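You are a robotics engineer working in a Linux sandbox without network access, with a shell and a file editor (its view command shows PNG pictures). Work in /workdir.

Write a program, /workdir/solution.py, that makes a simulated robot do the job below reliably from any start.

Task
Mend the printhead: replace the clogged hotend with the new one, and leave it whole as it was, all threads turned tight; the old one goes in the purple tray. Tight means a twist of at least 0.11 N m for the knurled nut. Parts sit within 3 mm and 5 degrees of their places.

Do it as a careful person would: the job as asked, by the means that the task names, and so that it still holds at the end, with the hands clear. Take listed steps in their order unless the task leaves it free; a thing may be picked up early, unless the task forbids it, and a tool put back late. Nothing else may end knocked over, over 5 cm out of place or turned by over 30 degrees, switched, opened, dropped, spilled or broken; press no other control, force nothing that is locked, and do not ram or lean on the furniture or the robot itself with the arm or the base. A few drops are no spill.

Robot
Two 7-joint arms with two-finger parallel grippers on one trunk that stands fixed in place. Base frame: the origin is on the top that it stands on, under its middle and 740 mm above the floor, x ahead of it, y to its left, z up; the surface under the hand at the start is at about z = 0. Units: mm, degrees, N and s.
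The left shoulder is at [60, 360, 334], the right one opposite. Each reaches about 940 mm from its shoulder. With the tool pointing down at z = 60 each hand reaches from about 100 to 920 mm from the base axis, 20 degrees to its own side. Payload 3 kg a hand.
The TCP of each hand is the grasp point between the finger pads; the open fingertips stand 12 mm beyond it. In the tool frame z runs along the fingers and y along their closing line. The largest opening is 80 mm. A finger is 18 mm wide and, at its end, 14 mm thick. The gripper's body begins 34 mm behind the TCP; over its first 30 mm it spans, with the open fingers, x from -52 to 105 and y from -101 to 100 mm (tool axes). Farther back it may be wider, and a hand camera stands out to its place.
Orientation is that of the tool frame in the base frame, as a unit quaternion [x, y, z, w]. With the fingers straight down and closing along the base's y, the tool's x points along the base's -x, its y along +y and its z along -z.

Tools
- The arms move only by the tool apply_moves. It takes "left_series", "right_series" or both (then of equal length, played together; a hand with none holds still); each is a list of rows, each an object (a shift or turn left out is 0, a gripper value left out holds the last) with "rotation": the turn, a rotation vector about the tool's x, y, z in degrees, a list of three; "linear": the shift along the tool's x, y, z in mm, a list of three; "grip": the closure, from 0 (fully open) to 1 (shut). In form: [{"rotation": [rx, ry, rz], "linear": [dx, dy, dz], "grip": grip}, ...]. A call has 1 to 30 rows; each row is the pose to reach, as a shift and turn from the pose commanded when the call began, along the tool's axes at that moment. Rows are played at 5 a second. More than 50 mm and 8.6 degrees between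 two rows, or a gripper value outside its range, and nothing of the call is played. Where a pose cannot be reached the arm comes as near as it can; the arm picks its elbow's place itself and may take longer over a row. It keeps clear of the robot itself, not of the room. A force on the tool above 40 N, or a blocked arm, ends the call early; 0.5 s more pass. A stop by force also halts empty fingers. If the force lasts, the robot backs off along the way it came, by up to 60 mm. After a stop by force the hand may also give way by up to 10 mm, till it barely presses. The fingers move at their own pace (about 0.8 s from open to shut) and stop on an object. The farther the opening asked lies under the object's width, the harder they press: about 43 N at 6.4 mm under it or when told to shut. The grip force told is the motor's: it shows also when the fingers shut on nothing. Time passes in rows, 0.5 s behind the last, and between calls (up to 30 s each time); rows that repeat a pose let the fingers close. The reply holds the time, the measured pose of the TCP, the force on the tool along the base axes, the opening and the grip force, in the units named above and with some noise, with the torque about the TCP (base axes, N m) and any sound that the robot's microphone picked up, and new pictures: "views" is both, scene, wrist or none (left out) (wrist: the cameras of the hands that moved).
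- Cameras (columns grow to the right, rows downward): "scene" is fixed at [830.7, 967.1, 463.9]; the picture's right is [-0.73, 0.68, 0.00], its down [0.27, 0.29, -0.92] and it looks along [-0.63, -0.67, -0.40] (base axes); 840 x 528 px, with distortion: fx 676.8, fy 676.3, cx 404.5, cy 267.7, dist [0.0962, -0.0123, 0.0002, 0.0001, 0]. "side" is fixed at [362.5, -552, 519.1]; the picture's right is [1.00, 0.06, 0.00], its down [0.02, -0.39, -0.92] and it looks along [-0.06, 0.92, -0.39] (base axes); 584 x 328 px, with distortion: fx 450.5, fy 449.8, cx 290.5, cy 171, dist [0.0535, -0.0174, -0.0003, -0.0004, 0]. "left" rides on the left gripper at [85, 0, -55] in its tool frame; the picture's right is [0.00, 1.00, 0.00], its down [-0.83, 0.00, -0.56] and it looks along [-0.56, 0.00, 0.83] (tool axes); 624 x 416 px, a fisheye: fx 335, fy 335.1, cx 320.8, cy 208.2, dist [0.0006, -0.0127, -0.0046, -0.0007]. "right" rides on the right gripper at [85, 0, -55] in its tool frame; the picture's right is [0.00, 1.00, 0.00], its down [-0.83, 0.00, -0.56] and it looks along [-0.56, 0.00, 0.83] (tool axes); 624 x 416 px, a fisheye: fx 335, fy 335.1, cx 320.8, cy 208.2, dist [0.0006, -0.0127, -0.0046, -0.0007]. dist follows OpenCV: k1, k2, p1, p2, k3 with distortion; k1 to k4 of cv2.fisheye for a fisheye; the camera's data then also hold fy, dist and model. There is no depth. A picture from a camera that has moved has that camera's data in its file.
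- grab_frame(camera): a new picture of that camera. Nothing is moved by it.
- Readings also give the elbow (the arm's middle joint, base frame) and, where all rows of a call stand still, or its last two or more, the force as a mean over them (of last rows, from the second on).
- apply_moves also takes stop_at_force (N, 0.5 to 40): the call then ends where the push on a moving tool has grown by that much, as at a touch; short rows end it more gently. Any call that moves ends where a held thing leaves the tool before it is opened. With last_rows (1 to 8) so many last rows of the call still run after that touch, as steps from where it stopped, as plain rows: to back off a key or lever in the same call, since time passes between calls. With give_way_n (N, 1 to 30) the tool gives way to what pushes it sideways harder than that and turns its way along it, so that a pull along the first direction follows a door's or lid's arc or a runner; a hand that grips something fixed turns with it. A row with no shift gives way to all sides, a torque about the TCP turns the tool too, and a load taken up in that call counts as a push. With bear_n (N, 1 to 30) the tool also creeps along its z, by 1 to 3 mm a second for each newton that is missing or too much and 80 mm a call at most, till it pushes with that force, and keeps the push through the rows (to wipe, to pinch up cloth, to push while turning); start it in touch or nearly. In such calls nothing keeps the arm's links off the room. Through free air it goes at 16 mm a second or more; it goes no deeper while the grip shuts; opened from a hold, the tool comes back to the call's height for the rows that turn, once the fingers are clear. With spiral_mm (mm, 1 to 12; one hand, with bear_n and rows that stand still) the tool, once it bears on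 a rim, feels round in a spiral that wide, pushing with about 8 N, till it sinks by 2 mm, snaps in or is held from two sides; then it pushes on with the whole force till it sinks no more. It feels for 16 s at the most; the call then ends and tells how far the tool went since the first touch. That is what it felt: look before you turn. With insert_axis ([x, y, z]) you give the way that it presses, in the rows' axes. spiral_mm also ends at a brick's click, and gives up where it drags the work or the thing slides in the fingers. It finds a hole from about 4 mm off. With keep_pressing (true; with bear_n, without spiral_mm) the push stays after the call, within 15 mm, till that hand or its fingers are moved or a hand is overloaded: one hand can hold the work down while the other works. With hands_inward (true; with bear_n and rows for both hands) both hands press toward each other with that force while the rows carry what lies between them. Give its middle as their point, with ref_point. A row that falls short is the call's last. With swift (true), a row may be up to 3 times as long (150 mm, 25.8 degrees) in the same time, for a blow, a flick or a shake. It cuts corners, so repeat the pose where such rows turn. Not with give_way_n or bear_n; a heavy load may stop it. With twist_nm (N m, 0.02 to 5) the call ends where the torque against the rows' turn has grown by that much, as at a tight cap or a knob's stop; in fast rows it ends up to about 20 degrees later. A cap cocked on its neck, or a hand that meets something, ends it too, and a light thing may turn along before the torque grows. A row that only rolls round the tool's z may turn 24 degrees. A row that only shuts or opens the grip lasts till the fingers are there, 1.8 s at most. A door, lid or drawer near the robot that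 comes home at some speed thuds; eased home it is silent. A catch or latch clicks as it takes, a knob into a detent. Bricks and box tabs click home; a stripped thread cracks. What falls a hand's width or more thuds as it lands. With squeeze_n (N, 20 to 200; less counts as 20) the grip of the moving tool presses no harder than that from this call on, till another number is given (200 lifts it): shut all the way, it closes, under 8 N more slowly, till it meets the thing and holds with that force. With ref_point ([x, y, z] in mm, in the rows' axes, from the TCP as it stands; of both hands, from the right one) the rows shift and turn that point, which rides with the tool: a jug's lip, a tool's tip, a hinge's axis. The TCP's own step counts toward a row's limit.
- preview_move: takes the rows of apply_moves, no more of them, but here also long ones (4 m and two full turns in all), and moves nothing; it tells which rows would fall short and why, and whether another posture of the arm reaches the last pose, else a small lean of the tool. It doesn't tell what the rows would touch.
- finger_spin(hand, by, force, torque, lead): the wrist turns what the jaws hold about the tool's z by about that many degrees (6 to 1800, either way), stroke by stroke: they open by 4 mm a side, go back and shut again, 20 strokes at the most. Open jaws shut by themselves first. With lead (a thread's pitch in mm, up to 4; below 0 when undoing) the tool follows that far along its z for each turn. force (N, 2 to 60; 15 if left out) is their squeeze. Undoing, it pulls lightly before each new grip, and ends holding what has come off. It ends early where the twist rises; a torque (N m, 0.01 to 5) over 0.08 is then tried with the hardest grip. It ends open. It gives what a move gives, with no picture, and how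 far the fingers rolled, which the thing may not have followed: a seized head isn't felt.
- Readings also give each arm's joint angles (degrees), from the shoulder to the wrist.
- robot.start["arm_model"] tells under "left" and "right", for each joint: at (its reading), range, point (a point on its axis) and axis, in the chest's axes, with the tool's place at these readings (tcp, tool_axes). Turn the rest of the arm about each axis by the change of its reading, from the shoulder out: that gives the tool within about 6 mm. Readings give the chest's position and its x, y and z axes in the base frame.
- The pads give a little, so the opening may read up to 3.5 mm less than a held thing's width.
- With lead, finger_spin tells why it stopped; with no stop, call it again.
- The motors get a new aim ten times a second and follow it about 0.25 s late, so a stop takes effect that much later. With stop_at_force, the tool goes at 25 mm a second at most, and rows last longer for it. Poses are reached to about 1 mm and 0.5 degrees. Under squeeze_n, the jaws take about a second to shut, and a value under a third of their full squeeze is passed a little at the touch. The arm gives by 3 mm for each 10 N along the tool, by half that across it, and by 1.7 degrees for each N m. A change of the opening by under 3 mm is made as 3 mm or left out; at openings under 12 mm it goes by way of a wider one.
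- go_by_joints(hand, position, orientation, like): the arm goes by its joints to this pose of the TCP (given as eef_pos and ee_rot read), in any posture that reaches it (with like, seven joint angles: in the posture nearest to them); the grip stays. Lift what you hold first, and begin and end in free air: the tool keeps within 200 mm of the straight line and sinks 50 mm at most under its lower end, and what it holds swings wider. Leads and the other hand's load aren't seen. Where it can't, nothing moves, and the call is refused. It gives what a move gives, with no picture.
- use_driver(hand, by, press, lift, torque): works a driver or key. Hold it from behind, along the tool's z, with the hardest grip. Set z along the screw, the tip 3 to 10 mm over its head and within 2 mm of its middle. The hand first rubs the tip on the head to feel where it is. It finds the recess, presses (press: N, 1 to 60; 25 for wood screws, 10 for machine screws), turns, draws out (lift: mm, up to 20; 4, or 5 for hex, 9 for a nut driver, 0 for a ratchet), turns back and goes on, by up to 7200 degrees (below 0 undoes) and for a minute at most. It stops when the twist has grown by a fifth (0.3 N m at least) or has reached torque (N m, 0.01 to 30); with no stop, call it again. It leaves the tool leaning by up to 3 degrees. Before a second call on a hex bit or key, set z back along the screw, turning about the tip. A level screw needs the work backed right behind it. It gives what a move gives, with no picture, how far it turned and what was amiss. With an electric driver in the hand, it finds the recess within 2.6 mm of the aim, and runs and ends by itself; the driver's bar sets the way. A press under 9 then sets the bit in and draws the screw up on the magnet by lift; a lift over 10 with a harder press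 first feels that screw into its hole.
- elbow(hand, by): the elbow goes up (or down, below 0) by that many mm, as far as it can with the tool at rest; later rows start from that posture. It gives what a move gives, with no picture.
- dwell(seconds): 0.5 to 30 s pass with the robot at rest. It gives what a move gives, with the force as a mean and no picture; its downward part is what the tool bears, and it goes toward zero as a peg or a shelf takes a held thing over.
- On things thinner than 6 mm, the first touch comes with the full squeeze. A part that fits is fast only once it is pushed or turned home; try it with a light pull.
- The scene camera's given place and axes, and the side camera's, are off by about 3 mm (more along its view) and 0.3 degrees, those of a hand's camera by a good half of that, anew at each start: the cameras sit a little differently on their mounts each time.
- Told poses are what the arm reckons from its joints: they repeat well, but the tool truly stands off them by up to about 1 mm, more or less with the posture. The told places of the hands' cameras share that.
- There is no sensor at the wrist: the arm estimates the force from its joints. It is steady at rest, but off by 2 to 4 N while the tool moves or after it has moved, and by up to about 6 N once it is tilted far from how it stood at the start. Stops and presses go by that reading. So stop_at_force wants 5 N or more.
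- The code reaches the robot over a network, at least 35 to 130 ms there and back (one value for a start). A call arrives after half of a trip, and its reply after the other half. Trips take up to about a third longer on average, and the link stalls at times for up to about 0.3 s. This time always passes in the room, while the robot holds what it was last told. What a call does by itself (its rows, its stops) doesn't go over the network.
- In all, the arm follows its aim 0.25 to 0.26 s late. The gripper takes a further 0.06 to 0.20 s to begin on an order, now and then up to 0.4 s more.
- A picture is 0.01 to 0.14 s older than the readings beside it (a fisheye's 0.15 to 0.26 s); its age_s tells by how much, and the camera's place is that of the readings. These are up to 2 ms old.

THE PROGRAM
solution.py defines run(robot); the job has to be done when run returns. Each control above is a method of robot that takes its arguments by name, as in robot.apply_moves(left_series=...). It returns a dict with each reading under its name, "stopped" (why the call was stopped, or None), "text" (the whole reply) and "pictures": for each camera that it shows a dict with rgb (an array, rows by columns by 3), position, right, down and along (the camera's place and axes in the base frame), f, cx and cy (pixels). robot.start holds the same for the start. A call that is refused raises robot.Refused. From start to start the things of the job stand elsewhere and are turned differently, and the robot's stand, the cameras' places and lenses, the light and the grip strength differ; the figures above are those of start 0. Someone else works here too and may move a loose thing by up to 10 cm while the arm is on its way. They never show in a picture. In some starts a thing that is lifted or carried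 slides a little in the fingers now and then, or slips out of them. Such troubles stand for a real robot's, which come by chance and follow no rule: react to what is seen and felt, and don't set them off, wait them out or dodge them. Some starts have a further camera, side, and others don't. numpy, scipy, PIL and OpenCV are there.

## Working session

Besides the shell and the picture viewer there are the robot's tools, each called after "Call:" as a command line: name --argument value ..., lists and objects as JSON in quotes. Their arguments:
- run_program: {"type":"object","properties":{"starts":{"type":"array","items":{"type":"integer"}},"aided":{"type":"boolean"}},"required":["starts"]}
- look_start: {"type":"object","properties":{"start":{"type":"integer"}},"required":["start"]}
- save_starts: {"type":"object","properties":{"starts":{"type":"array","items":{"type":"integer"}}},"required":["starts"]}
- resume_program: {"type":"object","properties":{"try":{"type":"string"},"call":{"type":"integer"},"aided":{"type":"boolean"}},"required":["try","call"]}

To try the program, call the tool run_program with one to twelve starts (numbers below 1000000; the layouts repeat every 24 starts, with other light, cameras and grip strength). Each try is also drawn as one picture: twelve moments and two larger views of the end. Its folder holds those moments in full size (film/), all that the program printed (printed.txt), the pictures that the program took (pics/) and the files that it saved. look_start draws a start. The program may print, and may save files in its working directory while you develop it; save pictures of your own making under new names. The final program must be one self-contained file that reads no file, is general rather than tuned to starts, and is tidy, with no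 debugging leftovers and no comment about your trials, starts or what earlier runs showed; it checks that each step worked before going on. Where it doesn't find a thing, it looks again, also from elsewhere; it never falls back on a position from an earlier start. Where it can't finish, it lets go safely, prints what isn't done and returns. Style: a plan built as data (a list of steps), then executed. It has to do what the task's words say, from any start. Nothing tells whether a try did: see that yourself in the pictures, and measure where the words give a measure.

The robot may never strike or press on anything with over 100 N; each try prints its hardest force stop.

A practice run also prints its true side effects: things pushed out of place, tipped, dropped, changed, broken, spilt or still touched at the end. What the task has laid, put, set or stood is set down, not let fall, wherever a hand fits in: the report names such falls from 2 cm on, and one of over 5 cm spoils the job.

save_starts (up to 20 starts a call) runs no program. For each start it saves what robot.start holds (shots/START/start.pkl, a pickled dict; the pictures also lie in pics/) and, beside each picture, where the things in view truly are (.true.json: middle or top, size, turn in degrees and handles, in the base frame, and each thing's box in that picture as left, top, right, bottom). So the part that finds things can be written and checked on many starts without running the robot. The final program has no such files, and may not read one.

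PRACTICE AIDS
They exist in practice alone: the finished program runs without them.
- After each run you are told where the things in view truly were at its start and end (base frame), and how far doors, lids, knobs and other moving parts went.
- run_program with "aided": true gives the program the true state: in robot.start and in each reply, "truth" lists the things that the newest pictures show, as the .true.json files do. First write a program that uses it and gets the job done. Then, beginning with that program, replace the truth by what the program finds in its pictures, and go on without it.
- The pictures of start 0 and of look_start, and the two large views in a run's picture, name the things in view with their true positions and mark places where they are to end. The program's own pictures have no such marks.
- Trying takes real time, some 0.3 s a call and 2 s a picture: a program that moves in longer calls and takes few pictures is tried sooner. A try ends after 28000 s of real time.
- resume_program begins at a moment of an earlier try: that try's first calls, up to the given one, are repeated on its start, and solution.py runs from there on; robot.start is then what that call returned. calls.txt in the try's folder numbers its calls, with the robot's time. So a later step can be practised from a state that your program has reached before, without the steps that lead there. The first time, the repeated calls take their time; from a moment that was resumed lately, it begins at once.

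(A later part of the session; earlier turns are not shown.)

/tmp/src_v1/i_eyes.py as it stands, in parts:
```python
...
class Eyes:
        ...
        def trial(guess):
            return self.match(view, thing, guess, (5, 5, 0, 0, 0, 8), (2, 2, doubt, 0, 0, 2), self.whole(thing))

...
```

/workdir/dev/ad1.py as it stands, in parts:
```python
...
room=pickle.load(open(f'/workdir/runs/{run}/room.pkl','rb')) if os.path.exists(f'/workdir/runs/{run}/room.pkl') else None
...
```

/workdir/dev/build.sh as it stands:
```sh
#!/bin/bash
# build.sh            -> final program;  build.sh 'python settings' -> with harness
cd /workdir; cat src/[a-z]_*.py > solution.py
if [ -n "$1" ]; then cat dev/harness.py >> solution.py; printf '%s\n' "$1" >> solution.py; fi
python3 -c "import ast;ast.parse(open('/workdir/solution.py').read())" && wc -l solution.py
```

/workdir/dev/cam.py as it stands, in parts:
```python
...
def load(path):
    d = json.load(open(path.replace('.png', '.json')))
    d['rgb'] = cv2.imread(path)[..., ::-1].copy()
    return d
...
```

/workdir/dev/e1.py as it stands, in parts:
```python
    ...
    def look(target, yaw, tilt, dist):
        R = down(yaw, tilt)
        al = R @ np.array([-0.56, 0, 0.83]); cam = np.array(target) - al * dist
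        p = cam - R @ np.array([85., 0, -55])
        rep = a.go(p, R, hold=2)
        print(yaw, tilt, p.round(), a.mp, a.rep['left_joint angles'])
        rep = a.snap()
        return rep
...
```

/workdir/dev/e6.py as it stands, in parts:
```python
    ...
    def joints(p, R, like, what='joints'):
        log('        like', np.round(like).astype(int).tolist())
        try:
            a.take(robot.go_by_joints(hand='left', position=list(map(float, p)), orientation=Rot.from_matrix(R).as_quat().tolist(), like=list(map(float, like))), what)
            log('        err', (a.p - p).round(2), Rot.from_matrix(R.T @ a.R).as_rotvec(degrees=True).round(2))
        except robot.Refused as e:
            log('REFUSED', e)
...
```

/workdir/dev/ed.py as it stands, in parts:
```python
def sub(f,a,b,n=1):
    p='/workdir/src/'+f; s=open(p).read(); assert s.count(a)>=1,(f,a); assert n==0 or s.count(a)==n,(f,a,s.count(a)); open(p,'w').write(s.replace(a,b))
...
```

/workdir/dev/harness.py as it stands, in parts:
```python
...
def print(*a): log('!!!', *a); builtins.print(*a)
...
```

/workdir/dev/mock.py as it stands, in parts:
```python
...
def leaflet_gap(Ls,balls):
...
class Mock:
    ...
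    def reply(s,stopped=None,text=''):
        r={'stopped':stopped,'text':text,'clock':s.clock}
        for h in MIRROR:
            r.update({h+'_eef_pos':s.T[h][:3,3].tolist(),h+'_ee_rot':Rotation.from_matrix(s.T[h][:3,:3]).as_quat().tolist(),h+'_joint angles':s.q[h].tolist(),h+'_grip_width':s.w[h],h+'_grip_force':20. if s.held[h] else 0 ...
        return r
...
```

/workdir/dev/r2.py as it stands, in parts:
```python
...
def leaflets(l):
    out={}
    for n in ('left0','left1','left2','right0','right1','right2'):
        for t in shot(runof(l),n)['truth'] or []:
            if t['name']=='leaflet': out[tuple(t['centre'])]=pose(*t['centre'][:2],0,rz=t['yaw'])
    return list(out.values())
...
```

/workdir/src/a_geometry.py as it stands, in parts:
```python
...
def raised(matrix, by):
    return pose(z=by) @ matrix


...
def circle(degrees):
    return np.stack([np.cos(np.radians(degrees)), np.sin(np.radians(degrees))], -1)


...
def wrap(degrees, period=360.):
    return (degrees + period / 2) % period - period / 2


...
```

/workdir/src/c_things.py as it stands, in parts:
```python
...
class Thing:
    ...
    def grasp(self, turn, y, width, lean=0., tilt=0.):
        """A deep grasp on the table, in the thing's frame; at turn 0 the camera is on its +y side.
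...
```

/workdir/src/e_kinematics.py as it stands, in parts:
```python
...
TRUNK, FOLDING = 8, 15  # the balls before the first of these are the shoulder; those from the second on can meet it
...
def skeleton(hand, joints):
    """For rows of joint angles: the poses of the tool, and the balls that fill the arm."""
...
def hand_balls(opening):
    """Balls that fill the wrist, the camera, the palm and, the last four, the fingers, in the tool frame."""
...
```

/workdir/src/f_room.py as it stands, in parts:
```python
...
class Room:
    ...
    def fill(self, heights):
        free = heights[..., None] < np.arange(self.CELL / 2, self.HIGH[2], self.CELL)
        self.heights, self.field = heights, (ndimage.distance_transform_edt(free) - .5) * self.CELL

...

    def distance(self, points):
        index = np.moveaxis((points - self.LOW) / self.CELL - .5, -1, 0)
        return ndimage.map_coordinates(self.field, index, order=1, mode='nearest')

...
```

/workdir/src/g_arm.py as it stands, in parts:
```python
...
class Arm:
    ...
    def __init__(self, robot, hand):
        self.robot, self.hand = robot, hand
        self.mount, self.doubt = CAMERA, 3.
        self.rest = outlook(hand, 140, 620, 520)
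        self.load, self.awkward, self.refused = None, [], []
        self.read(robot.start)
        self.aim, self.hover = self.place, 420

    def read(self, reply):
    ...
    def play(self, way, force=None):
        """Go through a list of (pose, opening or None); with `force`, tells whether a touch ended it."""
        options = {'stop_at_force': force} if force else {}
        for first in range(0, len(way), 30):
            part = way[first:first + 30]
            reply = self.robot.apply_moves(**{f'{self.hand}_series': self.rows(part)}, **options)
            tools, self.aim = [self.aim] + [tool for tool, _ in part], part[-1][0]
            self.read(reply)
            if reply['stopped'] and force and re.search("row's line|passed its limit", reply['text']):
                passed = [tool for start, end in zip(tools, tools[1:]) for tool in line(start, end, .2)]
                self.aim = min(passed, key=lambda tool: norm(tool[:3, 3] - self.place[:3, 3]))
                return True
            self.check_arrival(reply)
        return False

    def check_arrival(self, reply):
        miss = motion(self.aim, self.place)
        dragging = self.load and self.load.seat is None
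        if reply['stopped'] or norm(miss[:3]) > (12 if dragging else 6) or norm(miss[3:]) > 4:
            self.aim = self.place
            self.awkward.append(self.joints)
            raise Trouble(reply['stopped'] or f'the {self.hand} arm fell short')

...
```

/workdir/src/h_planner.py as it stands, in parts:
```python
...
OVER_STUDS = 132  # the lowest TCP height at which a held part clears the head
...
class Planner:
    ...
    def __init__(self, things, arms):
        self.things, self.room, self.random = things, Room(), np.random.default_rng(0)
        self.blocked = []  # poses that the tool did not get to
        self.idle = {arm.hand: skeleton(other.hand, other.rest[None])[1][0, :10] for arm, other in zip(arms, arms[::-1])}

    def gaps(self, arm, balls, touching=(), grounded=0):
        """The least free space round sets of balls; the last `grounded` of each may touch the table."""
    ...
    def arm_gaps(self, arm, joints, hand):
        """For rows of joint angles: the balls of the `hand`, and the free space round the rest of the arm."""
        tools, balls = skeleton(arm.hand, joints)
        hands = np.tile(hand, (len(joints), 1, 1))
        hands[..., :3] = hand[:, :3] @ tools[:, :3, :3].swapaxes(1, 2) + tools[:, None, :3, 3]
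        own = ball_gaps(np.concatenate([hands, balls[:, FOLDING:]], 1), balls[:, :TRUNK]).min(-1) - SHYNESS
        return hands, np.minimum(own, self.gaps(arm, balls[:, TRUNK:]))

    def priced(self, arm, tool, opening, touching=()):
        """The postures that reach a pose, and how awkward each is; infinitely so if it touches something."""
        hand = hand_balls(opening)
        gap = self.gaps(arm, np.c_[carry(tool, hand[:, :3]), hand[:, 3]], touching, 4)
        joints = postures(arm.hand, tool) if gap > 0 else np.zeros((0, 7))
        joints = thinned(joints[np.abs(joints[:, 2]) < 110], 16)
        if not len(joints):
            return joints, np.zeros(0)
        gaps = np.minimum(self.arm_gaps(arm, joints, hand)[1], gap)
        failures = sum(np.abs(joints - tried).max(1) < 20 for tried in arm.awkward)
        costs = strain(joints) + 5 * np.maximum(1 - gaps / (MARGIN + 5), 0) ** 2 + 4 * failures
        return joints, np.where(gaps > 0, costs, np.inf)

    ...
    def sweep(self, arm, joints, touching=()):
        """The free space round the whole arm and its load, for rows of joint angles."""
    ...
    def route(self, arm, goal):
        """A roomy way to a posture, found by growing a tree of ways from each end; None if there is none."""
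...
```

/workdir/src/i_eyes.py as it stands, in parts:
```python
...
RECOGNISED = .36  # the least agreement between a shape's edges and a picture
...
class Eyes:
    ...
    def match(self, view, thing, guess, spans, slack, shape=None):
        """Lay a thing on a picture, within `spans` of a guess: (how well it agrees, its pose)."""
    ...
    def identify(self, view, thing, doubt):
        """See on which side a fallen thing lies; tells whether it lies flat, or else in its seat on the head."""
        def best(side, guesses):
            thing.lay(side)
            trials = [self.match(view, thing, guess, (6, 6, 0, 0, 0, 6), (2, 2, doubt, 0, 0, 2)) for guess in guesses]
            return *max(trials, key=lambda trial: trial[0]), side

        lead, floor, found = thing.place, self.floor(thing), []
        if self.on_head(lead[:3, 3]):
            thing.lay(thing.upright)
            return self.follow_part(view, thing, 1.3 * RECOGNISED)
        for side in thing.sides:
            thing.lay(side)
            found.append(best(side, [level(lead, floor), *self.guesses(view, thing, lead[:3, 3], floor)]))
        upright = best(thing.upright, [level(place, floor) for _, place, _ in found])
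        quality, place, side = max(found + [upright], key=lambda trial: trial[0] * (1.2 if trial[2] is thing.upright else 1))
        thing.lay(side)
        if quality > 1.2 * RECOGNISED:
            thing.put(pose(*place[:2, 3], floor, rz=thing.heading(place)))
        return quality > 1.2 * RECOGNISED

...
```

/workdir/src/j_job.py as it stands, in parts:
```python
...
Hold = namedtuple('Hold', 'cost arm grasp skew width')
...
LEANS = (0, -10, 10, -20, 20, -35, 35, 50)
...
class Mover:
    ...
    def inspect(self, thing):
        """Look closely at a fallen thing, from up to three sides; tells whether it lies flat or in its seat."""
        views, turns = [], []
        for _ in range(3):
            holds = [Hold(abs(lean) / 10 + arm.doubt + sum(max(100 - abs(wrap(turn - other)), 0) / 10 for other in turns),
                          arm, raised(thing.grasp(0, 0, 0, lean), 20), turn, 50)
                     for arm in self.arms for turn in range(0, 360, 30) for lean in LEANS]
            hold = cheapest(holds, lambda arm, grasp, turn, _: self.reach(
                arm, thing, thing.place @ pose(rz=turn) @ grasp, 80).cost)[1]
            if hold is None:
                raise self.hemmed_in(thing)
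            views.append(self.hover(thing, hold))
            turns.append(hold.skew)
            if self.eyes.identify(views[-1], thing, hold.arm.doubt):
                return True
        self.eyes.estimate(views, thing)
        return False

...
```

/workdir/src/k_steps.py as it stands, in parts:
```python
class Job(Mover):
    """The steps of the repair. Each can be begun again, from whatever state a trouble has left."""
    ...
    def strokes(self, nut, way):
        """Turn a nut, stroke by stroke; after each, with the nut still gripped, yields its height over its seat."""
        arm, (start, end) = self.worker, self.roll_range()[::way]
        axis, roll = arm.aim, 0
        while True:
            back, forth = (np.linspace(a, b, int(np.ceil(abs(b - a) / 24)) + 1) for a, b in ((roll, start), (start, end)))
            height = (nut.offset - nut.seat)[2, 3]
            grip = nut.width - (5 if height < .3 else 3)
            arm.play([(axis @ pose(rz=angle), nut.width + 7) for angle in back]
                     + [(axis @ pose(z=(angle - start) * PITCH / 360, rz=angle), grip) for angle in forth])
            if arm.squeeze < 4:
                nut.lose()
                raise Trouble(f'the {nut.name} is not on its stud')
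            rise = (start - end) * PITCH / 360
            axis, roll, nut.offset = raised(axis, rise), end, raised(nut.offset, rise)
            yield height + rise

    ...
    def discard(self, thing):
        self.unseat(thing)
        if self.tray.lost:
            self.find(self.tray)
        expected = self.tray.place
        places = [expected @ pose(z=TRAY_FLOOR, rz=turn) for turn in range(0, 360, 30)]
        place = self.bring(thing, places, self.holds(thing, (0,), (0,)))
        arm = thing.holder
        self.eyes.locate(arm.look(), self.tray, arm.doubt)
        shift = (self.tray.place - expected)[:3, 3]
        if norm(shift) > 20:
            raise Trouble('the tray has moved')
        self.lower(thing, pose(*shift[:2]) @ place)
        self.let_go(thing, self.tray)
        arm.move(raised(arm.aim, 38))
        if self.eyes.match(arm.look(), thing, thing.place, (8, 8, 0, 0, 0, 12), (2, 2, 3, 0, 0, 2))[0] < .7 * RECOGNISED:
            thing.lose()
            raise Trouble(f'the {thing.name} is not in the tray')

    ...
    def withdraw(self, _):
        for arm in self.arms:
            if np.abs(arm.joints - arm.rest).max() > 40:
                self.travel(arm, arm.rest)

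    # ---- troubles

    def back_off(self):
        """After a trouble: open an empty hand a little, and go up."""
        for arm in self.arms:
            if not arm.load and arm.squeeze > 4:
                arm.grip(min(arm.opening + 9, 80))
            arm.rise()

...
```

```bash
cd /workdir/dev; python3 - <<'EOF'
from ed import *
sub('g_arm.py', "self.load, self.awkward, self.refused = None, [], []", "self.load, self.awkward, self.refused, self.knocks = None, [], [], []")
sub('g_arm.py', """        self.read(reply)
        self.check_arrival(reply)
        return True
""", """        self.read(reply)
        if reply['stopped']:
            self.knocks.append(self.joints)
        self.check_arrival(reply)
        return True
""")
sub('f_room.py', """    def distance(self, points):
        index = np.moveaxis((points - self.LOW)""", """    def build_up(self, balls):
        \"\"\"Count the space under some balls as taken, up to a little way into them.\"\"\"
        under = norm(self.voxels[:, :, :1, :2] - balls[:, :2], axis=3) < balls[:, 3] + 15
        self.fill(np.maximum(self.heights, (under * (balls[:, 2] - balls[:, 3] + 15)).max(2, initial=0)))

    def distance(self, points):
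        index = np.moveaxis((points - self.LOW)""")
sub('h_planner.py', """    def priced(self, arm, tool, opening, touching=()):
""", """    def keep_off(self, arm, joints):
        \"\"\"An arm has met something in this posture: what stands nearest to it reaches farther than it seemed.\"\"\"
        hand = self.arm_gaps(arm, joints[None], hand_balls(arm.opening))[0][0]
        balls = np.r_[hand, skeleton(arm.hand, joints[None])[1][0, TRUNK:]]
        gaps = self.room.distance(balls[:, :3]) - balls[:, 3]
        self.room.build_up(balls[(gaps < min(gaps.min() + 30, 100)) & (balls[:, 2] > OVER_STUDS + 30)])

    def priced(self, arm, tool, opening, touching=()):
""")
sub('k_steps.py', """        for arm in self.arms:
            if not arm.load and arm.squeeze > 4:
""", """        for arm in self.arms:
            while arm.knocks:
                self.planner.keep_off(arm, arm.knocks.pop())
            if not arm.load and arm.squeeze > 4:
""")
sub('k_steps.py', '"""After a trouble: open an empty hand a little, and go up."""', '"""After a trouble: note what an arm has met, open an empty hand a little, and go up."""')
EOF
sed -n 1,25p mk3.py; sed -n 1,30p ad1.py; cat lib.py | head -30
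```

```text
from mock import *
W,job,step=reload(int(sys.argv[1])); t=job.things[step[1]]
print(t.name,'side',[s is t.side for s in t.sides],t.place[:3,3],'yaw',yaw_of(t.place),t.lost,t.fallen,t.holder,'blocked',len(job.planner.blocked))
print([(o.name,round(float(o.distance(t.place[None,:3,3]+5*UP)[0]))) for o in job.things.values() if o is not t and not o.holder],'room',job.planner.room.distance(t.place[None,:3,3]+[[0,0,10],[0,0,60],[0,0,150]]))
print(perform(job,*step))
"""true gap to the leaflets along a run, from the logged joints"""
from mock import *
import re
run=sys.argv[1]; lim=float(sys.argv[2]); l=int(run.split('start')[1])%24; L=leaflets(l); last={}
room=pickle.load(open(f'/workdir/runs/{run}/room.pkl','rb')) if os.path.exists(f'/workdir/runs/{run}/room.pkl') else None
R=Room(); 
if room is not None: R.fill(room[1])
for ln in open(f'/workdir/runs/{run}/log.txt'):
    m=re.match(r'(\d+) +\S+ +\d+\+ *\d+s ([lr]) (\S+) .* w +(\S+) +\S+ \[([-\d ]+)\]',ln)
    if not m: continue
    h={'l':'left','r':'right'}[m[2]]; q=np.array(m[5].split(),float); Q=np.linspace(last.get(h,q),q,30); last[h]=q
    t,b=skeleton(h,Q); hb=hand_balls(float(m[4])); hs=np.tile(hb,(len(Q),1,1)); hs[...,:3]=hb[:,:3]@t[:,:3,:3].swapaxes(1,2)+t[:,None,:3,3]
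    B=np.concatenate([hs,b[:,8:]],1); g=leaflet_gap(L,B)
    if g<lim:
        G=np.array([[leaflet_gap(L,x[None]) for x in r] for r in B]); i,j=np.unravel_index(G.argmin(),G.shape)
        print(m[1],m[2],m[3],'gap %.0f'%g,'at',i,'ball',j,B[i,j].round(),'room %.0f'%(R.distance(B[i,j,:3][None])[0]-B[i,j,3]))
import sys,glob,pickle,os,time; sys.path.insert(0,'/workdir/dev')
from shots import shot,sheet,gam
for _f in sorted(glob.glob('/workdir/src/[a-z]_*.py')): exec(compile(open(_f).read(),_f,'exec'))
np.set_printoptions(precision=2,suppress=True,linewidth=200)
OFF = {'head carriage': 24, 'neck clamp': 0, 'cooling duct': -9, 'clogged hotend': -3.5, 'new hotend': -3.5}
def tpose(s,name,k=0):
    c=[t for t in s['truth'] if t['name']==name][k]
    ctr=c.get('centre') or c['top']; z=c['foot_top_z'][0] if 'foot_top_z' in c else 0
    return pose(ctr[0],ctr[1],z,rz=c['yaw'])@pose(0,-OFF.get(name,0),0)
def view(s,mount=None): return View(s['pic'],s['p'],s['w'],CAMERA if mount is None else mount)
def draw(v,shape,place,sc=3,pad=25,size=None):
    px,n,_=sight(v,shape,place,[0]); off=np.arange(-2,2.1,.5); c=v.contrast(px,n,off); k=c.argmax(1)
    x0,y0=np.maximum(px.min(0)-pad,0).astype(int); x1,y1=np.minimum(px.max(0)+pad,[624,416]).astype(int)
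    if size: sc=min(size/(x1-x0),size/(y1-y0))
    im=cv2.resize(gam(v.picture['rgb'][y0:y1,x0:x1]),None,fx=sc,fy=sc,interpolation=cv2.INTER_CUBIC)
    for (u,w),kk,cc in zip(px,k,c.max(1)):
        cv2.circle(im,(int(((u-x0+.5)*sc-.5)*8),int(((w-y0+.5)*sc-.5)*8)),11,(0,0,255) if cc<4.5 else (0,255,0) if abs(off[kk])<.6 else (255,0,0),-1,cv2.LINE_AA,3)
    return im
```

```bash
cd /workdir/dev; cat > ae1.py <<'EOF'
from mock import *
room=pickle.load(open('/workdir/runs/025_start270/room.pkl','rb'))
class R:
    start=pickle.load(open('/workdir/shots/6/start.pkl','rb')); Refused=Exception
job=Job(R); P=job.planner; P.room.bare,P.room.inland=room[0],room[2]; P.room.fill(room[1])
arm=job.arms[1]; q=np.array([30,-5,-1,144,2,32,-19.]); goal=np.array([32,4,-3,144,0,32,-17.]); arm.joints=q; arm.opening=31
print('before',P.sweep(arm,np.array([q,goal])))
t=time.time(); P.keep_off(arm,q); print('after',P.sweep(arm,np.array([q,goal])),time.time()-t, (P.room.heights!=room[1]).sum())
L=leaflets(6)
way=P.route(arm,arm.rest); print(way)
a=q
for b in way:
    Q=np.linspace(a,b,12); hs=P.arm_gaps(arm,Q,hand_balls(31))[0]; print([round(leaflet_gap(L,h)) for h in hs]); a=b
P.keep_off(arm,arm.rest); print((P.room.heights!=room[1]).sum())
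EOF
python3 ae1.py
```

```text
before [32.53 33.55]
after [-41.6  -45.44] 0.08266496658325195 130
[array([-108.53,   16.41,  -39.37,   73.09,   10.35,   94.02,   -6.  ])]
[32, 37, 80, 216, 278, 223, 206, 194, 163, 186, 282, 398]
130
```

```bash
cd /workdir; awk 'length>120{print FILENAME":"FNR": "length}' src/*.py; cat src/b_shapes.py src/c_things.py
```

```text
src/c_things.py:33: 121
src/h_planner.py:29: 121
src/i_eyes.py:134: 125
src/j_job.py:273: 122
src/k_steps.py:217: 122
src/k_steps.py:276: 121
# -------------------------------------------------------------------------------------- shapes

def beyond(a, b):
    """Signed distance from a square edge, given those from its two faces."""
    return np.sqrt(np.maximum(a, 0) ** 2 + np.maximum(b, 0) ** 2) + np.minimum(np.maximum(a, b), 0)


class Solid:
    """A prism with rounded corners, so a box or a cylinder, that stands on the z axis of `frame`.

    `edges` names those of its edges that show well in a picture: t(op), b(ottom) and s(ides).
    """

    def __init__(self, colour, half_x, half_y, corner, bottom, top, frame, edges):
        self.colour, self.frame, self.edges = colour, frame, edges
        self.core, self.corner = np.array([half_x, half_y]) - corner, corner
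        self.bottom, self.top = bottom, top
        outward = circle(np.arange(2.5, 360, 5))
        self.rim = np.sign(outward) * self.core + corner * outward

    def placed(self, frame):
        return Solid(self.colour, *(self.core + self.corner), self.corner, self.bottom, self.top,
                     frame @ self.frame, self.edges)

    def distance(self, points):
        """Signed distance of points from the surface."""
        x, y, z = np.moveaxis((points - self.frame[:3, 3]) @ self.frame[:3, :3], -1, 0)
        side = beyond(np.abs(x) - self.core[0], np.abs(y) - self.core[1]) - self.corner
        return beyond(side, np.maximum(self.bottom - z, z - self.top))

    def slabs(self):
        """Pairs of parallel planes, just under the surface: normal, low and high offset."""
        outward = circle(np.arange(0, 180, 22.5))
        reach = np.abs(outward) @ self.core + .98 * self.corner - .2
        normals = np.r_[np.c_[outward, 0 * reach], [UP]] @ self.frame[:3, :3].T
        shift = normals @ self.frame[:3, 3]
        return np.c_[normals, np.r_[-reach, self.bottom + .2] + shift, np.r_[reach, self.top - .2] + shift]

    def end_edges(self):
        """Points on the two end faces' outlines, each with its direction."""
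        loop = np.r_[self.rim, self.rim[:1]]
        run = np.r_[0, np.cumsum(norm(np.diff(loop, axis=0), axis=1))]
        count = 2 * int(np.clip(run[-1] / 5.5, 8, 32))
        at = (np.arange(count) + .25) / count * run[-1]
        points = np.c_[np.interp(at, run, loop[:, 0]), np.interp(at, run, loop[:, 1])]
        along = np.c_[unit(np.diff(loop, axis=0))[np.searchsorted(run, at) - 1], 0 * at]
        return [np.c_[carry(self.frame, np.c_[points, z + 0 * at]), along @ self.frame[:3, :3].T]
                for key, z in (('t', self.top), ('b', self.bottom)) if key in self.edges]

    def side_edges(self, eye):
        """Points on the two lines where the side wall ends as seen from `eye`."""
        eye = carry(inv(self.frame), eye)[:2]
        rays = self.rim - eye
        bearing = np.arctan2(rays @ [eye[1], -eye[0]], -rays @ eye)
        count = int(np.clip((self.top - self.bottom) / 3, 1, 8))
        heights = self.bottom + (np.arange(count) + .5) / count * (self.top - self.bottom)
        points = [[*self.rim[k], z] for k in (bearing.argmin(), bearing.argmax()) for z in heights]
        return np.c_[carry(self.frame, points), np.tile(self.frame[:3, 2], (len(points), 1))]


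def box(colour, half_x, y0, y1, bottom, top, x=0., corner=0., edges='tbs'):
    return Solid(colour, half_x, (y1 - y0) / 2, corner, bottom, top, pose(x, (y0 + y1) / 2), edges)


def post(colour, radius, bottom, top, x=0., y=0., edges='tbs'):
    return Solid(colour, radius, radius, radius, bottom, top, pose(x, y), edges)


def ring(radius, z, x=0., y=0., colour=None):
    """The rim of a hole or of a flat mark."""
    return post(colour, radius, z - .41, z, x, y, 't')


def barrel(colour, radius, y0, y1, edges='tbs'):
    """A cylinder on the axis of a hotend."""
    return Solid(colour, radius, radius, radius, y0, y1, pose(z=11, rx=-90), edges)


class Shape:
    """Solids that belong together, and further lines that are drawn on them."""

    def __init__(self, solids, lines=np.zeros((0, 6))):
        self.solids, self.lines = solids, lines
        self.slabs = np.array([solid.slabs() for solid in solids if solid.top - solid.bottom > .5])
        self.fixed_edges = np.vstack([lines] + [edge for solid in solids for edge in solid.end_edges()])

    def placed(self, frame):
        lines = np.c_[carry(frame, self.lines[:, :3]), self.lines[:, 3:] @ frame[:3, :3].T]
        return Shape([solid.placed(frame) for solid in self.solids], lines)

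    def joined(self, other):
        return Shape(self.solids + other.solids, np.r_[self.lines, other.lines])

    def distance(self, points):
        return np.min([solid.distance(points) for solid in self.solids if solid.top - solid.bottom > .5], 0)

    def hides(self, points, eye):
        normals = self.slabs[..., :3]
        start, slope = normals @ points.T, normals @ (eye - points).T + 1e-9
        low, high = (self.slabs[..., 3:4] - start) / slope, (self.slabs[..., 4:] - start) / slope
        enter, leave = np.minimum(low, high).max(1), np.maximum(low, high).min(1)
        return (np.maximum(enter, 0) < np.minimum(leave, 1)).any(0)

    def edges(self, eye):
        """The edge points that are seen from `eye`, each with its direction."""
        edges = np.vstack([self.fixed_edges] + [s.side_edges(eye) for s in self.solids if 's' in s.edges])
        return edges[~self.hides(edges[:, :3], eye)]


# -------------------------------------------------------------------------------------- things

STUDS = ((-20, 20), (20, -20))
STUD_TOP = 101
PITCH = .7
THREAD = 4.3  # how far a nut rises till it is free
BLOCK_GRIP = 0, -23, 19  # on a hotend's heater block, which is 2 mm higher than wide
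TRAY_FLOOR = 4


def polyline(corners, count):
    corners = np.array(corners, float)
    return np.array([[*(a + share * (b - a)), *unit(b - a)]
                     for a, b in zip(corners, corners[1:]) for share in (np.arange(count) + .5) / count])


def carriage_shape():
    solids = [box('dark', 57.7, -53.7, 101.7, 0, 13, corner=8.5, edges='tb'),
              box('green', 30.5, -32, 92, 24, 31, edges=''),
              box('green', 26, -32, -14, 31, 45, edges=''), box('green', 26, 14, 26, 31, 45, edges=''),
              box('pale', 21, 45, 87, 31, 66, corner=5.3, edges='t'), ring(8.87, 66, y=66), ring(5.5, 66, y=66)]
    solids += [ring(2.57, 67, x, 66 + y) for x in (-15.46, 15.46) for y in (-15.46, 15.46)]
    return Shape(solids + [post(None, 2, 45, STUD_TOP, x, y, '') for x, y in STUDS])


def plate_shape(colour, half, height, rings=(), lines=np.zeros((0, 6))):
    holes = [ring(2.28, z, x, y) for x in (-20, 20) for y in (-20, 20) for z in (0, height)]
    return Shape([box(colour, half, -half, half, 0, height, corner=3.1), *holes, *rings], lines)


def honeycomb():
    cells = [8.59 * np.array([a + b / 2, .866 * b]) for a in range(-2, 3) for b in range(-2, 3) if abs(a + b) < 3]
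    return np.array([[*(cell + 3.25 * n), 7.9, -n[1], n[0], 0] for cell in cells for n in circle(np.arange(0, 360, 60))])


def bridge_shape(colour, front, gap, arch, horns=()):
    """A bar on two legs, with a hole through each leg."""
    solids = [box(colour, 26, front, 6, arch, 13.7, edges='ts'), ring(2.39, 13.7, -20), ring(2.39, 13.7, 20)]
    solids += [box(colour, (26 - gap) / 2, front, 6, 0, arch, x=side * (26 + gap) / 2, edges='bs') for side in (-1, 1)]
    lines = [polyline([(-gap, y, arch), (gap, y, arch)], 6) for y in (front, 6)]
    lines += [polyline([(side * x, y, 10.8) for x, y in horns], 2) for side in (-1, 1) if horns]
    return Shape(solids, np.vstack(lines))


def hotend_shape(colour):
    return Shape([box(colour, 9.3, -27.5, -16.3, 1, 21.6, corner=.8), barrel('steel', 10.9, -12.2, 12.85),
                  barrel('steel', 7.9, 14, 17.8, 'ts'), barrel('steel', 5, 17.8, 23.8, ''),
                  barrel('steel', 7.9, 23.8, 27.8)])


# A way in which a thing can lie. `bulk` encloses it, `period` is the turn after which it looks the
# same, and `grips` are where the fingers can close on it: (turn about z, y of the middle, width).
Side = namedtuple('Side', 'shape bulk period grips', defaults=((),))


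def tumbling(upright, spin=0.):
    """The sides that a thing lies on as it is tipped over its x axis: upright, on edge and upside down."""
    solid, sides = upright.bulk.solids[0], [upright]
    middle = carry(solid.frame, [0, 0, solid.top / 2])
    for angle, period in ((90, 360), (180, upright.period)):
        turn = pose(rx=angle) @ pose(rz=spin)
        x, y, z = np.abs(turn[:3, :3] @ [*solid.core + solid.corner, solid.top / 2])
        sides.append(Side(upright.shape.placed(raised(turn @ pose(*-middle), z)),
                          Shape([box(None, x, -y, y, 0, 2 * z)]), period, [(90, 0, 2 * y), (0, 0, 2 * x)]))
    return sides


class Thing:
    """A thing of the job, and where it is known to be: on the table, on the head or in a hand.

    The first of its `sides` is the upright one; a quarter turn in a side's last grip leads to the one before.
    `seat` is its pose on the head, and `grip_height` that of the TCP when it is held for the work there.
    """

    def __init__(self, name, sides, seat=None, grip_height=14.):
        self.name, self.sides, self.upright, self.seat, self.grip_height = name, sides, sides[0], seat, grip_height
        self.holder = self.offset = self.origin = None
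        self.lost, self.sure, self.fallen = True, False, False
        self.lay(self.upright)
        self.radius = max(norm(carry(s.frame, np.c_[s.rim, 0 * s.rim[:, 0]]), axis=1).max() for s in self.bulk.solids)

    def lay(self, side):
        self.side, (self.shape, self.bulk, self.period, self.grips) = side, side
        self.width, self.height = side.grips[0][2] if side.grips else 0, side.bulk.solids[0].top

    @property
    def place(self):
        return self.holder.place @ self.offset if self.holder else self.offset

    def put(self, place, holder=None):
        self.holder, self.offset = holder, inv(holder.place) @ place if holder else place
        self.lost, self.sure = False, True

    def suppose(self, place):
        """Take a place on the table for the thing's, till it has been seen there from nearby."""
        self.origin = level(self.place, 0) if self.sure else self.origin
        self.holder, self.offset, self.lost, self.sure = None, place, False, False

    def lose(self):
        """Take note that the thing has to be looked for, round the place where it last was for sure."""
        self.suppose(level(self.place, 0) if self.sure or self.origin is None else self.origin)
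        self.lost, self.fallen = True, len(self.sides) > 1

    def heading(self, place):
        """Of the headings in which the thing looks as at this pose, the one nearest to what it last had."""
        last = yaw_of(self.place if self.sure or self.origin is None else self.origin)
        return last + (wrap(yaw_of(place) - last, self.period) if self.period else 0)

    def grasp(self, turn, y, width, lean=0., tilt=0.):
        """A deep grasp on the table, in the thing's frame; at turn 0 the camera is on its +y side.

        The hand leans about the fingers' closing line, away from the camera, and tilts along it.
        """
        tool = pose(0, y, self.height / 2, rz=turn - 90) @ pose(rx=tilt) @ pose(ry=180 + lean) @ pose(z=-5)
        tips = carry(tool, [(x, side * (width / 2 + 16), 12) for x in (-9, 9) for side in (-1, 1)])
        return raised(tool, max(1.5 - tips[:, 2].min(), 0))

    def square_grasp(self, turn):
        """The upright grasp that also serves on the head."""
        return pose(0, self.grips[0][1], self.grip_height, rz=turn - 90) @ pose(ry=180)

    def distance(self, points):
        return self.bulk.distance(carry(inv(self.place), points))


def carriage():
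    bulk = [box(None, 58, -54, 102, 0, 13), box(None, 31, -45, 92, 0, 67), box(None, 29, -29, 29, 0, 104)]
    return Thing('carriage', [Side(carriage_shape(), Shape(bulk), 360, [(0, 68, 42)])], grip_height=62)


def tray():
    solids = [box('purple', 70, -55, 55, 26.59, 27, corner=12, edges='t')]
    for side in (-1, 1):
        solids += [box(None, 2, -47, 47, 0, 27, x=68 * side, edges=''),
                   box(None, 62, 53 * side - 2, 53 * side + 2, 0, 27, edges='')]
    return Thing('tray', [Side(Shape(solids), Shape([box(None, 70, -55, 55, 0, 28, corner=12)]), 180)])


def rolled(angle):
    """A hotend's turn about its own axis."""
    return pose(z=11, ry=angle) @ pose(z=-11)


def hotend(name, colour):
    grips = [(0, 0, 22), (0, 8, 22), BLOCK_GRIP, (90, -3.5, 63)]
    upright = Side(hotend_shape(colour), Shape([box(None, 11, -35, 28, 0, 22)]), 360, grips)
    sides = [upright, upright._replace(shape=upright.shape.placed(rolled(90)))]
    return Thing(name, sides, pose(0, -.3, 34), 21.5)


def clamp():
    upright = Side(bridge_shape('blue', -6, 9, 8.25), Shape([box(None, 26, -6, 6, 0, 14)]), 180,
                   [(0, 0, 52), (90, 0, 12)])
    return Thing('clamp', tumbling(upright), pose(0, 20, 45), 17.5)


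def duct():
    shape = bridge_shape('orange', -16, 11.7, 11.6, ((25.5, -16), (15.7, -23.8), (7.3, -23.8), (11.7, -16)))
    upright = Side(shape, Shape([box(None, 26, -24, 6, 0, 14)]), 360, [(0, -3, 52), (90, -9, 30)])
    return Thing('duct', tumbling(upright, 180), pose(0, -20, 45), 17.5)


def plate(name, shape, half, height, period, seat):
    grips = [(turn, 0, 2 * half) for turn in (0, 90)]
    upright = Side(shape, Shape([box(None, half, -half, half, 0, height)]), period, grips)
    return Thing(name, tumbling(upright), pose(z=seat))


def knurled_nut(name, stud):
    shape = Shape([post('brass', 8.65, 3, 11.85), post('brass', 5, 0, 3, edges='b'), ring(2.15, 11.85), ring(2.15, 0)])
    return Thing(name, tumbling(Side(shape, Shape([post(None, 9, 0, 12)]), 0, [(0, 0, 18)])), pose(*stud, 92), 15)


def make_things():
    shroud = plate_shape('green', 26.45, 9.5, [ring(19, 9.5, colour='wood'), ring(19, 0)])
    fan = plate_shape('black', 24.85, 14.65, [ring(23.5, 14.65), ring(9.1, 14.6, colour='brass')])
    grille = plate_shape('pale', 25, 7.9, lines=honeycomb())
    things = [carriage(), tray(), hotend('new hotend', 'red'), hotend('old hotend', 'black'), clamp(), duct(),
              plate('shroud', shroud, 26.5, 10, 90, 59), plate('fan', fan, 25, 15, 90, 69),
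              plate('grille', grille, 25, 8, 180, 84),
              knurled_nut('rear nut', STUDS[0]), knurled_nut('front nut', STUDS[1])]
    return {thing.name: thing for thing in things}
```

```bash
cd /workdir/dev; python3 - <<'EOF'
from ed import *
sub('c_things.py', """    return np.array([[*(cell + 3.25 * n), 7.9, -n[1], n[0], 0] for cell in cells for n in circle(np.arange(0, 360, 60))])
""", """    walls = circle(np.arange(0, 360, 60))
    return np.array([[*(cell + 3.25 * wall), 7.9, -wall[1], wall[0], 0] for cell in cells for wall in walls])
""")
sub('h_planner.py', """        self.idle = {arm.hand: skeleton(other.hand, other.rest[None])[1][0, :10] for arm, other in zip(arms, arms[::-1])}
""", """        self.idle = {arm.hand: skeleton(other.hand, other.rest[None])[1][0, :10]
                     for arm, other in itertools.permutations(arms)}
""")
sub('i_eyes.py', """        quality, place, side = max(found + [upright], key=lambda trial: trial[0] * (1.2 if trial[2] is thing.upright else 1))
""", """        quality, place, side = max(found + [upright],
                                   key=lambda trial: trial[0] * (1.2 if trial[2] is thing.upright else 1))
""")
sub('j_job.py', """            holds = [Hold(abs(lean) / 10 + arm.doubt + sum(max(100 - abs(wrap(turn - other)), 0) / 10 for other in turns),
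                          arm, raised(thing.grasp(0, 0, 0, lean), 20), turn, 50)
                     for arm in self.arms for turn in range(0, 360, 30) for lean in LEANS]
""", """            seen = {turn: sum(max(100 - abs(wrap(turn - other)), 0) for other in turns) for turn in range(0, 360, 30)}
            holds = [Hold((abs(lean) + seen[turn]) / 10 + arm.doubt, arm, raised(thing.grasp(0, 0, 0, lean), 20),
                          turn, 50) for arm in self.arms for turn in seen for lean in LEANS]
""")
sub('k_steps.py', """            back, forth = (np.linspace(a, b, int(np.ceil(abs(b - a) / 24)) + 1) for a, b in ((roll, start), (start, end)))
""", """            back, forth = (np.linspace(a, b, int(np.ceil(abs(b - a) / 24)) + 1)
                           for a, b in ((roll, start), (start, end)))
""")
sub('k_steps.py', """        if self.eyes.match(arm.look(), thing, thing.place, (8, 8, 0, 0, 0, 12), (2, 2, 3, 0, 0, 2))[0] < .7 * RECOGNISED:
""", """        quality = self.eyes.match(arm.look(), thing, thing.place, (8, 8, 0, 0, 0, 12), (2, 2, 3, 0, 0, 2))[0]
        if quality < .7 * RECOGNISED:
""")
EOF
cd /workdir; awk 'length>120{print FILENAME":"FNR": "length}' src/*.py; cat src/d_vision.py; dev/all.sh "11" "20" slip=0.1 tip=1 move=1 | tail
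```

```text
# -------------------------------------------------------------------------------------- vision

CAMERA = pose(85, 0, -55, rz=90) @ pose(rx=-34.2)
FINGER_LINE = .69  # below this share of its height, a picture shows the hand itself

# Log red over green, log green over blue and log brightness, each less that of the wooden top:
# the usual value and its spread.
COLOURS = {
    'wood': ((0, -.01, -.1), (.045, .08, .5)),
    'pale': ((-.12, -.18, -.1), (.05, .06, .5)),
    'steel': ((-.15, -.29, -.5), (.06, .08, .45)),
    'dark': ((-.18, -.32, -1.2), (.07, .09, .45)),
    'black': ((-.14, -.28, -1.85), (.09, .12, .55)),
    'green': ((-.26, -.14, -.85), (.08, .1, .5)),
    'brass': ((.09, .6, -.5), (.1, .22, .65)),
    'blue': ((-.57, -.87, -.6), (.17, .22, .6)),
    'orange': ((.5, .5, -.5), (.16, .24, .6)),
    'red': ((.76, -.05, -.75), (.2, .17, .6)),
    'purple': ((.28, -1.1, -.6), (.19, .3, .6)),
}


def gripper(opening):
    """Fingers and palm in the tool frame."""
    solids = [box(None, 24, -103, 103, -100, -33)]
    for side in (-1, 1):
        for half_x, inner, outer, back, front in ((11, 1.5, 17, -9, 14), (13, 2, 32, -40, -8)):
            solids.append(box(None, half_x, *sorted(side * (opening / 2 + np.array([inner, outer]))), back, front))
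    return Shape(solids)


class View:
    """One picture of a hand camera, with the pose of the tool that took it."""

    def __init__(self, picture, tcp, opening, mount):
        self.picture, self.mount = picture, mount
        self.tool = pose(*tcp)
        self.tool[:3, :3] = np.array([picture['right'], picture['down'], picture['along']]).T @ CAMERA[:3, :3].T
        self.image = cv2.GaussianBlur(picture['rgb'].astype(np.float32), (0, 0), .6)
        self.blinds = [(gripper(opening), self.tool)]
        self.clear = np.ones(self.image.shape[:2], np.float32)
        self.clear[int(FINGER_LINE * len(self.clear)):] = 0
        logs = np.log(cv2.GaussianBlur(self.image, (0, 0), .8) + 8)
        self.tones = np.dstack([logs[..., 0] - logs[..., 1], logs[..., 1] - logs[..., 2], logs.mean(2)])
        some = self.tones[::3, ::3].reshape(-1, 3)
        wood = some[((some > (.07, .2, 4.5)) & (some < (.27, .46, 6))).all(1)]
        self.tones -= np.median(wood, axis=0) if len(wood) > .02 * len(some) else (.15, .32, 4.9)

    @property
    def eye(self):
        return (self.tool @ self.mount)[:3, 3]

    def project(self, points, correction=np.eye(4)):
        local = carry(inv(self.tool @ self.mount @ correction), points)
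        radius = np.hypot(local[..., 0], local[..., 1]) + 1e-9
        angle = np.minimum(np.arctan2(radius, local[..., 2]), 1.3)
        bent = angle * np.polyval([*self.picture['dist'][::-1], 1], angle * angle) / radius
        p = self.picture
        return local[..., :2] * bent[..., None] * [p['f'], p['fy']] + [p['cx'], p['cy']]

    def shows(self, points):
        pixels = self.project(points)
        seen = ((pixels > 5) & (pixels < np.array(self.image.shape[1::-1]) - 6)).all(-1)
        for shape, place in self.blinds:
            seen &= ~shape.hides(carry(inv(place), points), carry(inv(place), self.eye))
        return seen

    def silhouette(self, solids):
        mask = np.zeros(self.image.shape[:2], np.uint8)
        for solid in solids:
            heights = np.linspace(solid.bottom, solid.top, 6)
            outline = carry(solid.frame, [(*point, z) for point in solid.rim[::4] for z in heights])
            outline = outline[carry(inv(self.tool @ self.mount), outline)[:, 2] > 30]
            if len(outline):
                cv2.fillConvexPoly(mask, cv2.convexHull(self.project(outline).astype(np.int32)), 1)
        return mask

    def without(self, solids):
        """The same view, with no colours where these solids show."""
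        view = copy.copy(self)
        view.clear = self.clear * (1 - self.silhouette(solids))
        return view

    def likeness(self, colour):
        usual, spread = np.array(COLOURS[colour], np.float32)
        return np.exp(-.35 * (((self.tones - usual) / spread) ** 2).sum(2))

    def spread_out(self, image, grid):
        """The image's values where a grid of points shows in it, and how well each point is seen."""
        columns, rows = np.moveaxis(self.project(grid).astype(np.float32), -1, 0)
        values, seen = (cv2.remap(layer, columns, rows, cv2.INTER_LINEAR) for layer in (image, self.clear))
        rays = self.eye - grid
        return values, seen * np.maximum(rays[..., 2], 0) ** 2 / dot(rays, rays) ** 2

    def contrast(self, pixels, normals, offsets):
        """How fast the colour changes along each normal, at offsets half a pixel apart."""
        steps = np.r_[offsets[0] - .5, offsets, offsets[-1] + .5]
        profile = 0
        for aside in (-.7, 0, .7):
            at = (pixels + aside * normals[:, ::-1] * [1, -1])[:, None] + steps[:, None] * normals[:, None]
            at = at.astype(np.float32)
            profile = profile + cv2.remap(self.image, at[..., 0], at[..., 1], cv2.INTER_CUBIC) / 3
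        return norm(profile[:, 2:] - profile[:, :-2], axis=2)


def sight(view, shape, place, free):
    """Where the shape's edges should show, their normals, and how they move with each unknown."""
    edges = shape.edges(carry(inv(place), view.eye))
    edges = edges[view.shows(carry(place, edges[:, :3]))]
    points = carry(place, edges[:, :3])
    pixels = view.project(points)
    normals = unit(view.project(carry(place, edges[:, :3] + .2 * edges[:, 3:])) - pixels)[:, ::-1] * [1, -1]
    slopes = []
    for k in free:
        nudge = pose(*np.eye(6)[k % 6] * .01)
        moved = view.project(carry(place @ nudge, edges[:, :3])) if k < 6 else view.project(points, nudge)
        slopes.append(dot(moved - pixels, normals) / .01)
    return pixels, normals, np.array(slopes).T


def snap(views, shape, guess, spans):
    """The pose within `spans` of the guess at which most edges meet a contrast, and its score."""
    free = np.flatnonzero(spans)
    total, count, trials = 0, 0, None
    for view in views:
        pixels, normals, slopes = sight(view, shape, guess, free)
        if len(pixels) < 10:
            continue
        if trials is None:
            travel = np.percentile(np.abs(slopes), 80, axis=0) * np.array(spans)[free]
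            trials = np.array(list(itertools.product(*(
                np.linspace(-span, span, 2 * int(np.clip(far / 1.3, 1, 11)) + 1)
                for span, far in zip(np.array(spans)[free], travel)))), np.float32)
        reach = int(np.abs(slopes).max(0) @ np.array(spans)[free]) + 6
        contrast = np.sqrt(view.contrast(pixels, normals, np.arange(-reach, reach + .1, .5)))
        ridge = ndimage.gaussian_filter1d(contrast, 1) - ndimage.gaussian_filter1d(contrast, 7)
        index = np.rint(2 * (trials @ slopes.T.astype(np.float32) + reach)).astype(int)
        total = total + np.minimum(ridge, 1.5)[np.arange(len(pixels)), index].sum(1)
        count += len(pixels)
    if not count:
        return guess, 0.
    step = np.zeros(6)
    step[free] = trials[total.argmax()]
    return guess @ pose(*step), total.max() / count


def fit(views, shape, guess, slack):
    """Lay the shape's edges on those in the pictures; returns the pose and the share that agrees.

    `slack` is how far each of the pose's six numbers may be off the guess; with six more numbers,
    the camera's place on its mount is found as well.
    """
    slack = np.array(slack, float)
    free = np.flatnonzero(slack)
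    place, moved, share = guess, np.zeros(len(free)), 0.
    for reach in (3.5, 2.5, 2, 1.5, 1.5):
        offsets = np.arange(-reach - .5, reach + .6, .5)
        slopes, misses, strengths = [], [], []
        for view in views:
            pixels, normals, slope = sight(view, shape, place, free)
            if len(pixels) < 10:
                continue
            contrast = view.contrast(pixels, normals, offsets)
            before, middle, after = contrast[:, :-2], contrast[:, 1:-1], contrast[:, 2:]
            peaks = (middle >= before) * (middle > after) * middle
            best = np.arange(len(pixels)), (peaks * np.exp(-.8 * (offsets[1:-1] / reach) ** 2)).argmax(1)
            bend = np.minimum((before - 2 * middle + after)[best], -1e-6)
            slopes.append(slope)
            misses.append(offsets[1:-1][best[1]] + np.clip(.25 * (before - after)[best] / bend, -.25, .25))
            strengths.append(np.clip((peaks[best] - 3) / 10, 0, 1))
        if not slopes:
            return guess, 0.
        slope, miss, strength = np.vstack(slopes), np.hstack(misses), np.hstack(strengths)
        change, prior = np.zeros(len(free)), slack[free] ** -2
        for _ in range(8):
            weight = 4 * strength / (1 + (4 * (miss - slope @ change) / reach) ** 2) ** 2
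            change = np.linalg.solve(np.diag(prior) + slope.T @ (slope * weight[:, None]),
                                     slope.T @ (weight * miss) - prior * moved)
        moved += change
        step = np.zeros(12)
        step[free] = change
        place = place @ pose(*step[:6])
        for view in views:
            view.mount = view.mount @ pose(*step[6:])
        share = ((np.abs(miss - slope @ change) < .7) & (strength > .15)).mean()
    return place, share


def ground(low, high, step, z=0.):
    """A level grid of points."""
    x, y = np.meshgrid(np.arange(low[0], high[0], step), np.arange(low[1], high[1], step), indexing='ij')
    return np.dstack([x, y, np.full(x.shape, z)])


def colour_marks(shape, on_table):
    """Points on top of a shape, and on the table round it, grouped by their colour and height."""
    corners = np.vstack([carry(s.frame, np.c_[s.rim, np.full(len(s.rim), z)])
                         for s in shape.solids for z in (s.bottom, s.top)])
    low, high = corners.min(0), corners.max(0)
    step = np.sqrt(np.prod((high - low)[:2])) / 9
    points = ground(low + step / 2, high, step).reshape(-1, 3)
    owners = [None] * len(points)
    for solid in shape.solids:
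        middle = carry(solid.frame, [0, 0, (solid.top + solid.bottom) / 2])
        top = middle[2] + (solid.top - solid.bottom) / 2 * abs(solid.frame[2, 2])
        for k in np.flatnonzero(solid.distance(points + middle * UP) < 0):
            if solid.colour and (owners[k] is None or top >= owners[k][1] - .5):
                owners[k] = solid.colour, round(top)
    marks = {owner: points[[o == owner for o in owners], :2] for owner in set(owners) if owner}
    if on_table:
        outward = np.clip(1.4 * circle(np.arange(0, 360, 15)), -1, 1)
        marks['wood', 4] = (low + high)[:2] / 2 + outward * ((high - low)[:2] / 2 + 9)
    return marks


def colour_scores(views, side, middle, span, step, floor=0.):
    """How well a thing's colours show round a point: the places, the headings, and a score for each pair."""
    low, high = middle[:2] - span, middle[:2] + span
    marks = colour_marks(side.shape, floor == 0)
    rim = int(max(norm(points, axis=1).max() for points in marks.values()) / step) + 2
    maps = {}
    for colour in {colour for colour, _ in marks}:
        layers = [view.likeness(colour) for view in views]
        for height in (height for other, height in marks if other == colour):
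            grid = ground(low - rim * step, high + rim * step, step, floor + height)
            values, weights = np.array([v.spread_out(layer, grid) for v, layer in zip(views, layers)]).swapaxes(0, 1)
            maps[colour, height] = ((values * weights).sum(0) / (weights.sum(0) + 1e-9)).astype(np.float32)
    rows, columns = grid.shape[0] - 2 * rim, grid.shape[1] - 2 * rim
    yaws, scores = np.arange(0, max(side.period, 1), 10), []
    for yaw in yaws:
        logs = []
        for key, points in marks.items():
            cells = rim + np.rint(points @ pose(rz=yaw)[:2, :2].T / step).astype(int)
            logs.append(np.log(sum(maps[key][i:i + rows, j:j + columns] for i, j in cells) / len(cells) + .03))
        scores.append(np.exp(np.average(logs, axis=0, weights=[len(points) ** .5 for points in marks.values()])))
    return grid[rim:-rim, rim:-rim], yaws, np.array(scores)


def search(views, side, middle, span, step, floor=0.):
    """The likeliest places of a thing at the height `floor`, by its colours: (score, pose), best first."""
    places, yaws, scores = colour_scores(views, side, middle, span, step, floor)
    scores, turns, found = scores.max(0), scores.argmax(0), []
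    for _ in range(3):
        best = np.unravel_index(scores.argmax(), scores.shape)
        found.append((scores[best], pose(*places[best][:2], floor, rz=yaws[turns[best]])))
        scores[norm(places - places[best], axis=2) < 40] = 0
    return found


11 OK  ['left'] sim 952 calls 526 swings 117 pics 77 strokes 42 cpu 118 max 30 leaflet 25 carried s [38.5  0.   0. ] top 185 slid [37. 71.]
      Trying to take off the grille: the grille slipped out of the fingers x1
      Trying to put the clogged hotend in the purple tray: the old hotend is not where it was x1
20 OK  ['right'] sim 1332 calls 766 swings 229 pics 99 strokes 42 cpu 169 max 82 leaflet inf carried s [53.   0.7  0.4] top 209 slid [40. 71.]
      Trying to take off the grille: the grille slipped out of the fingers x1
      Trying to put in the new hotend: the new hotend slipped out of the fingers x2
      Trying to put in the new hotend: the right hand does not get down to the new hotend x3
```

```bash
cd /workdir; cp -r src /tmp/src_v8; dev/build.sh 'STOP = 99'
```

```text
2223 solution.py
```

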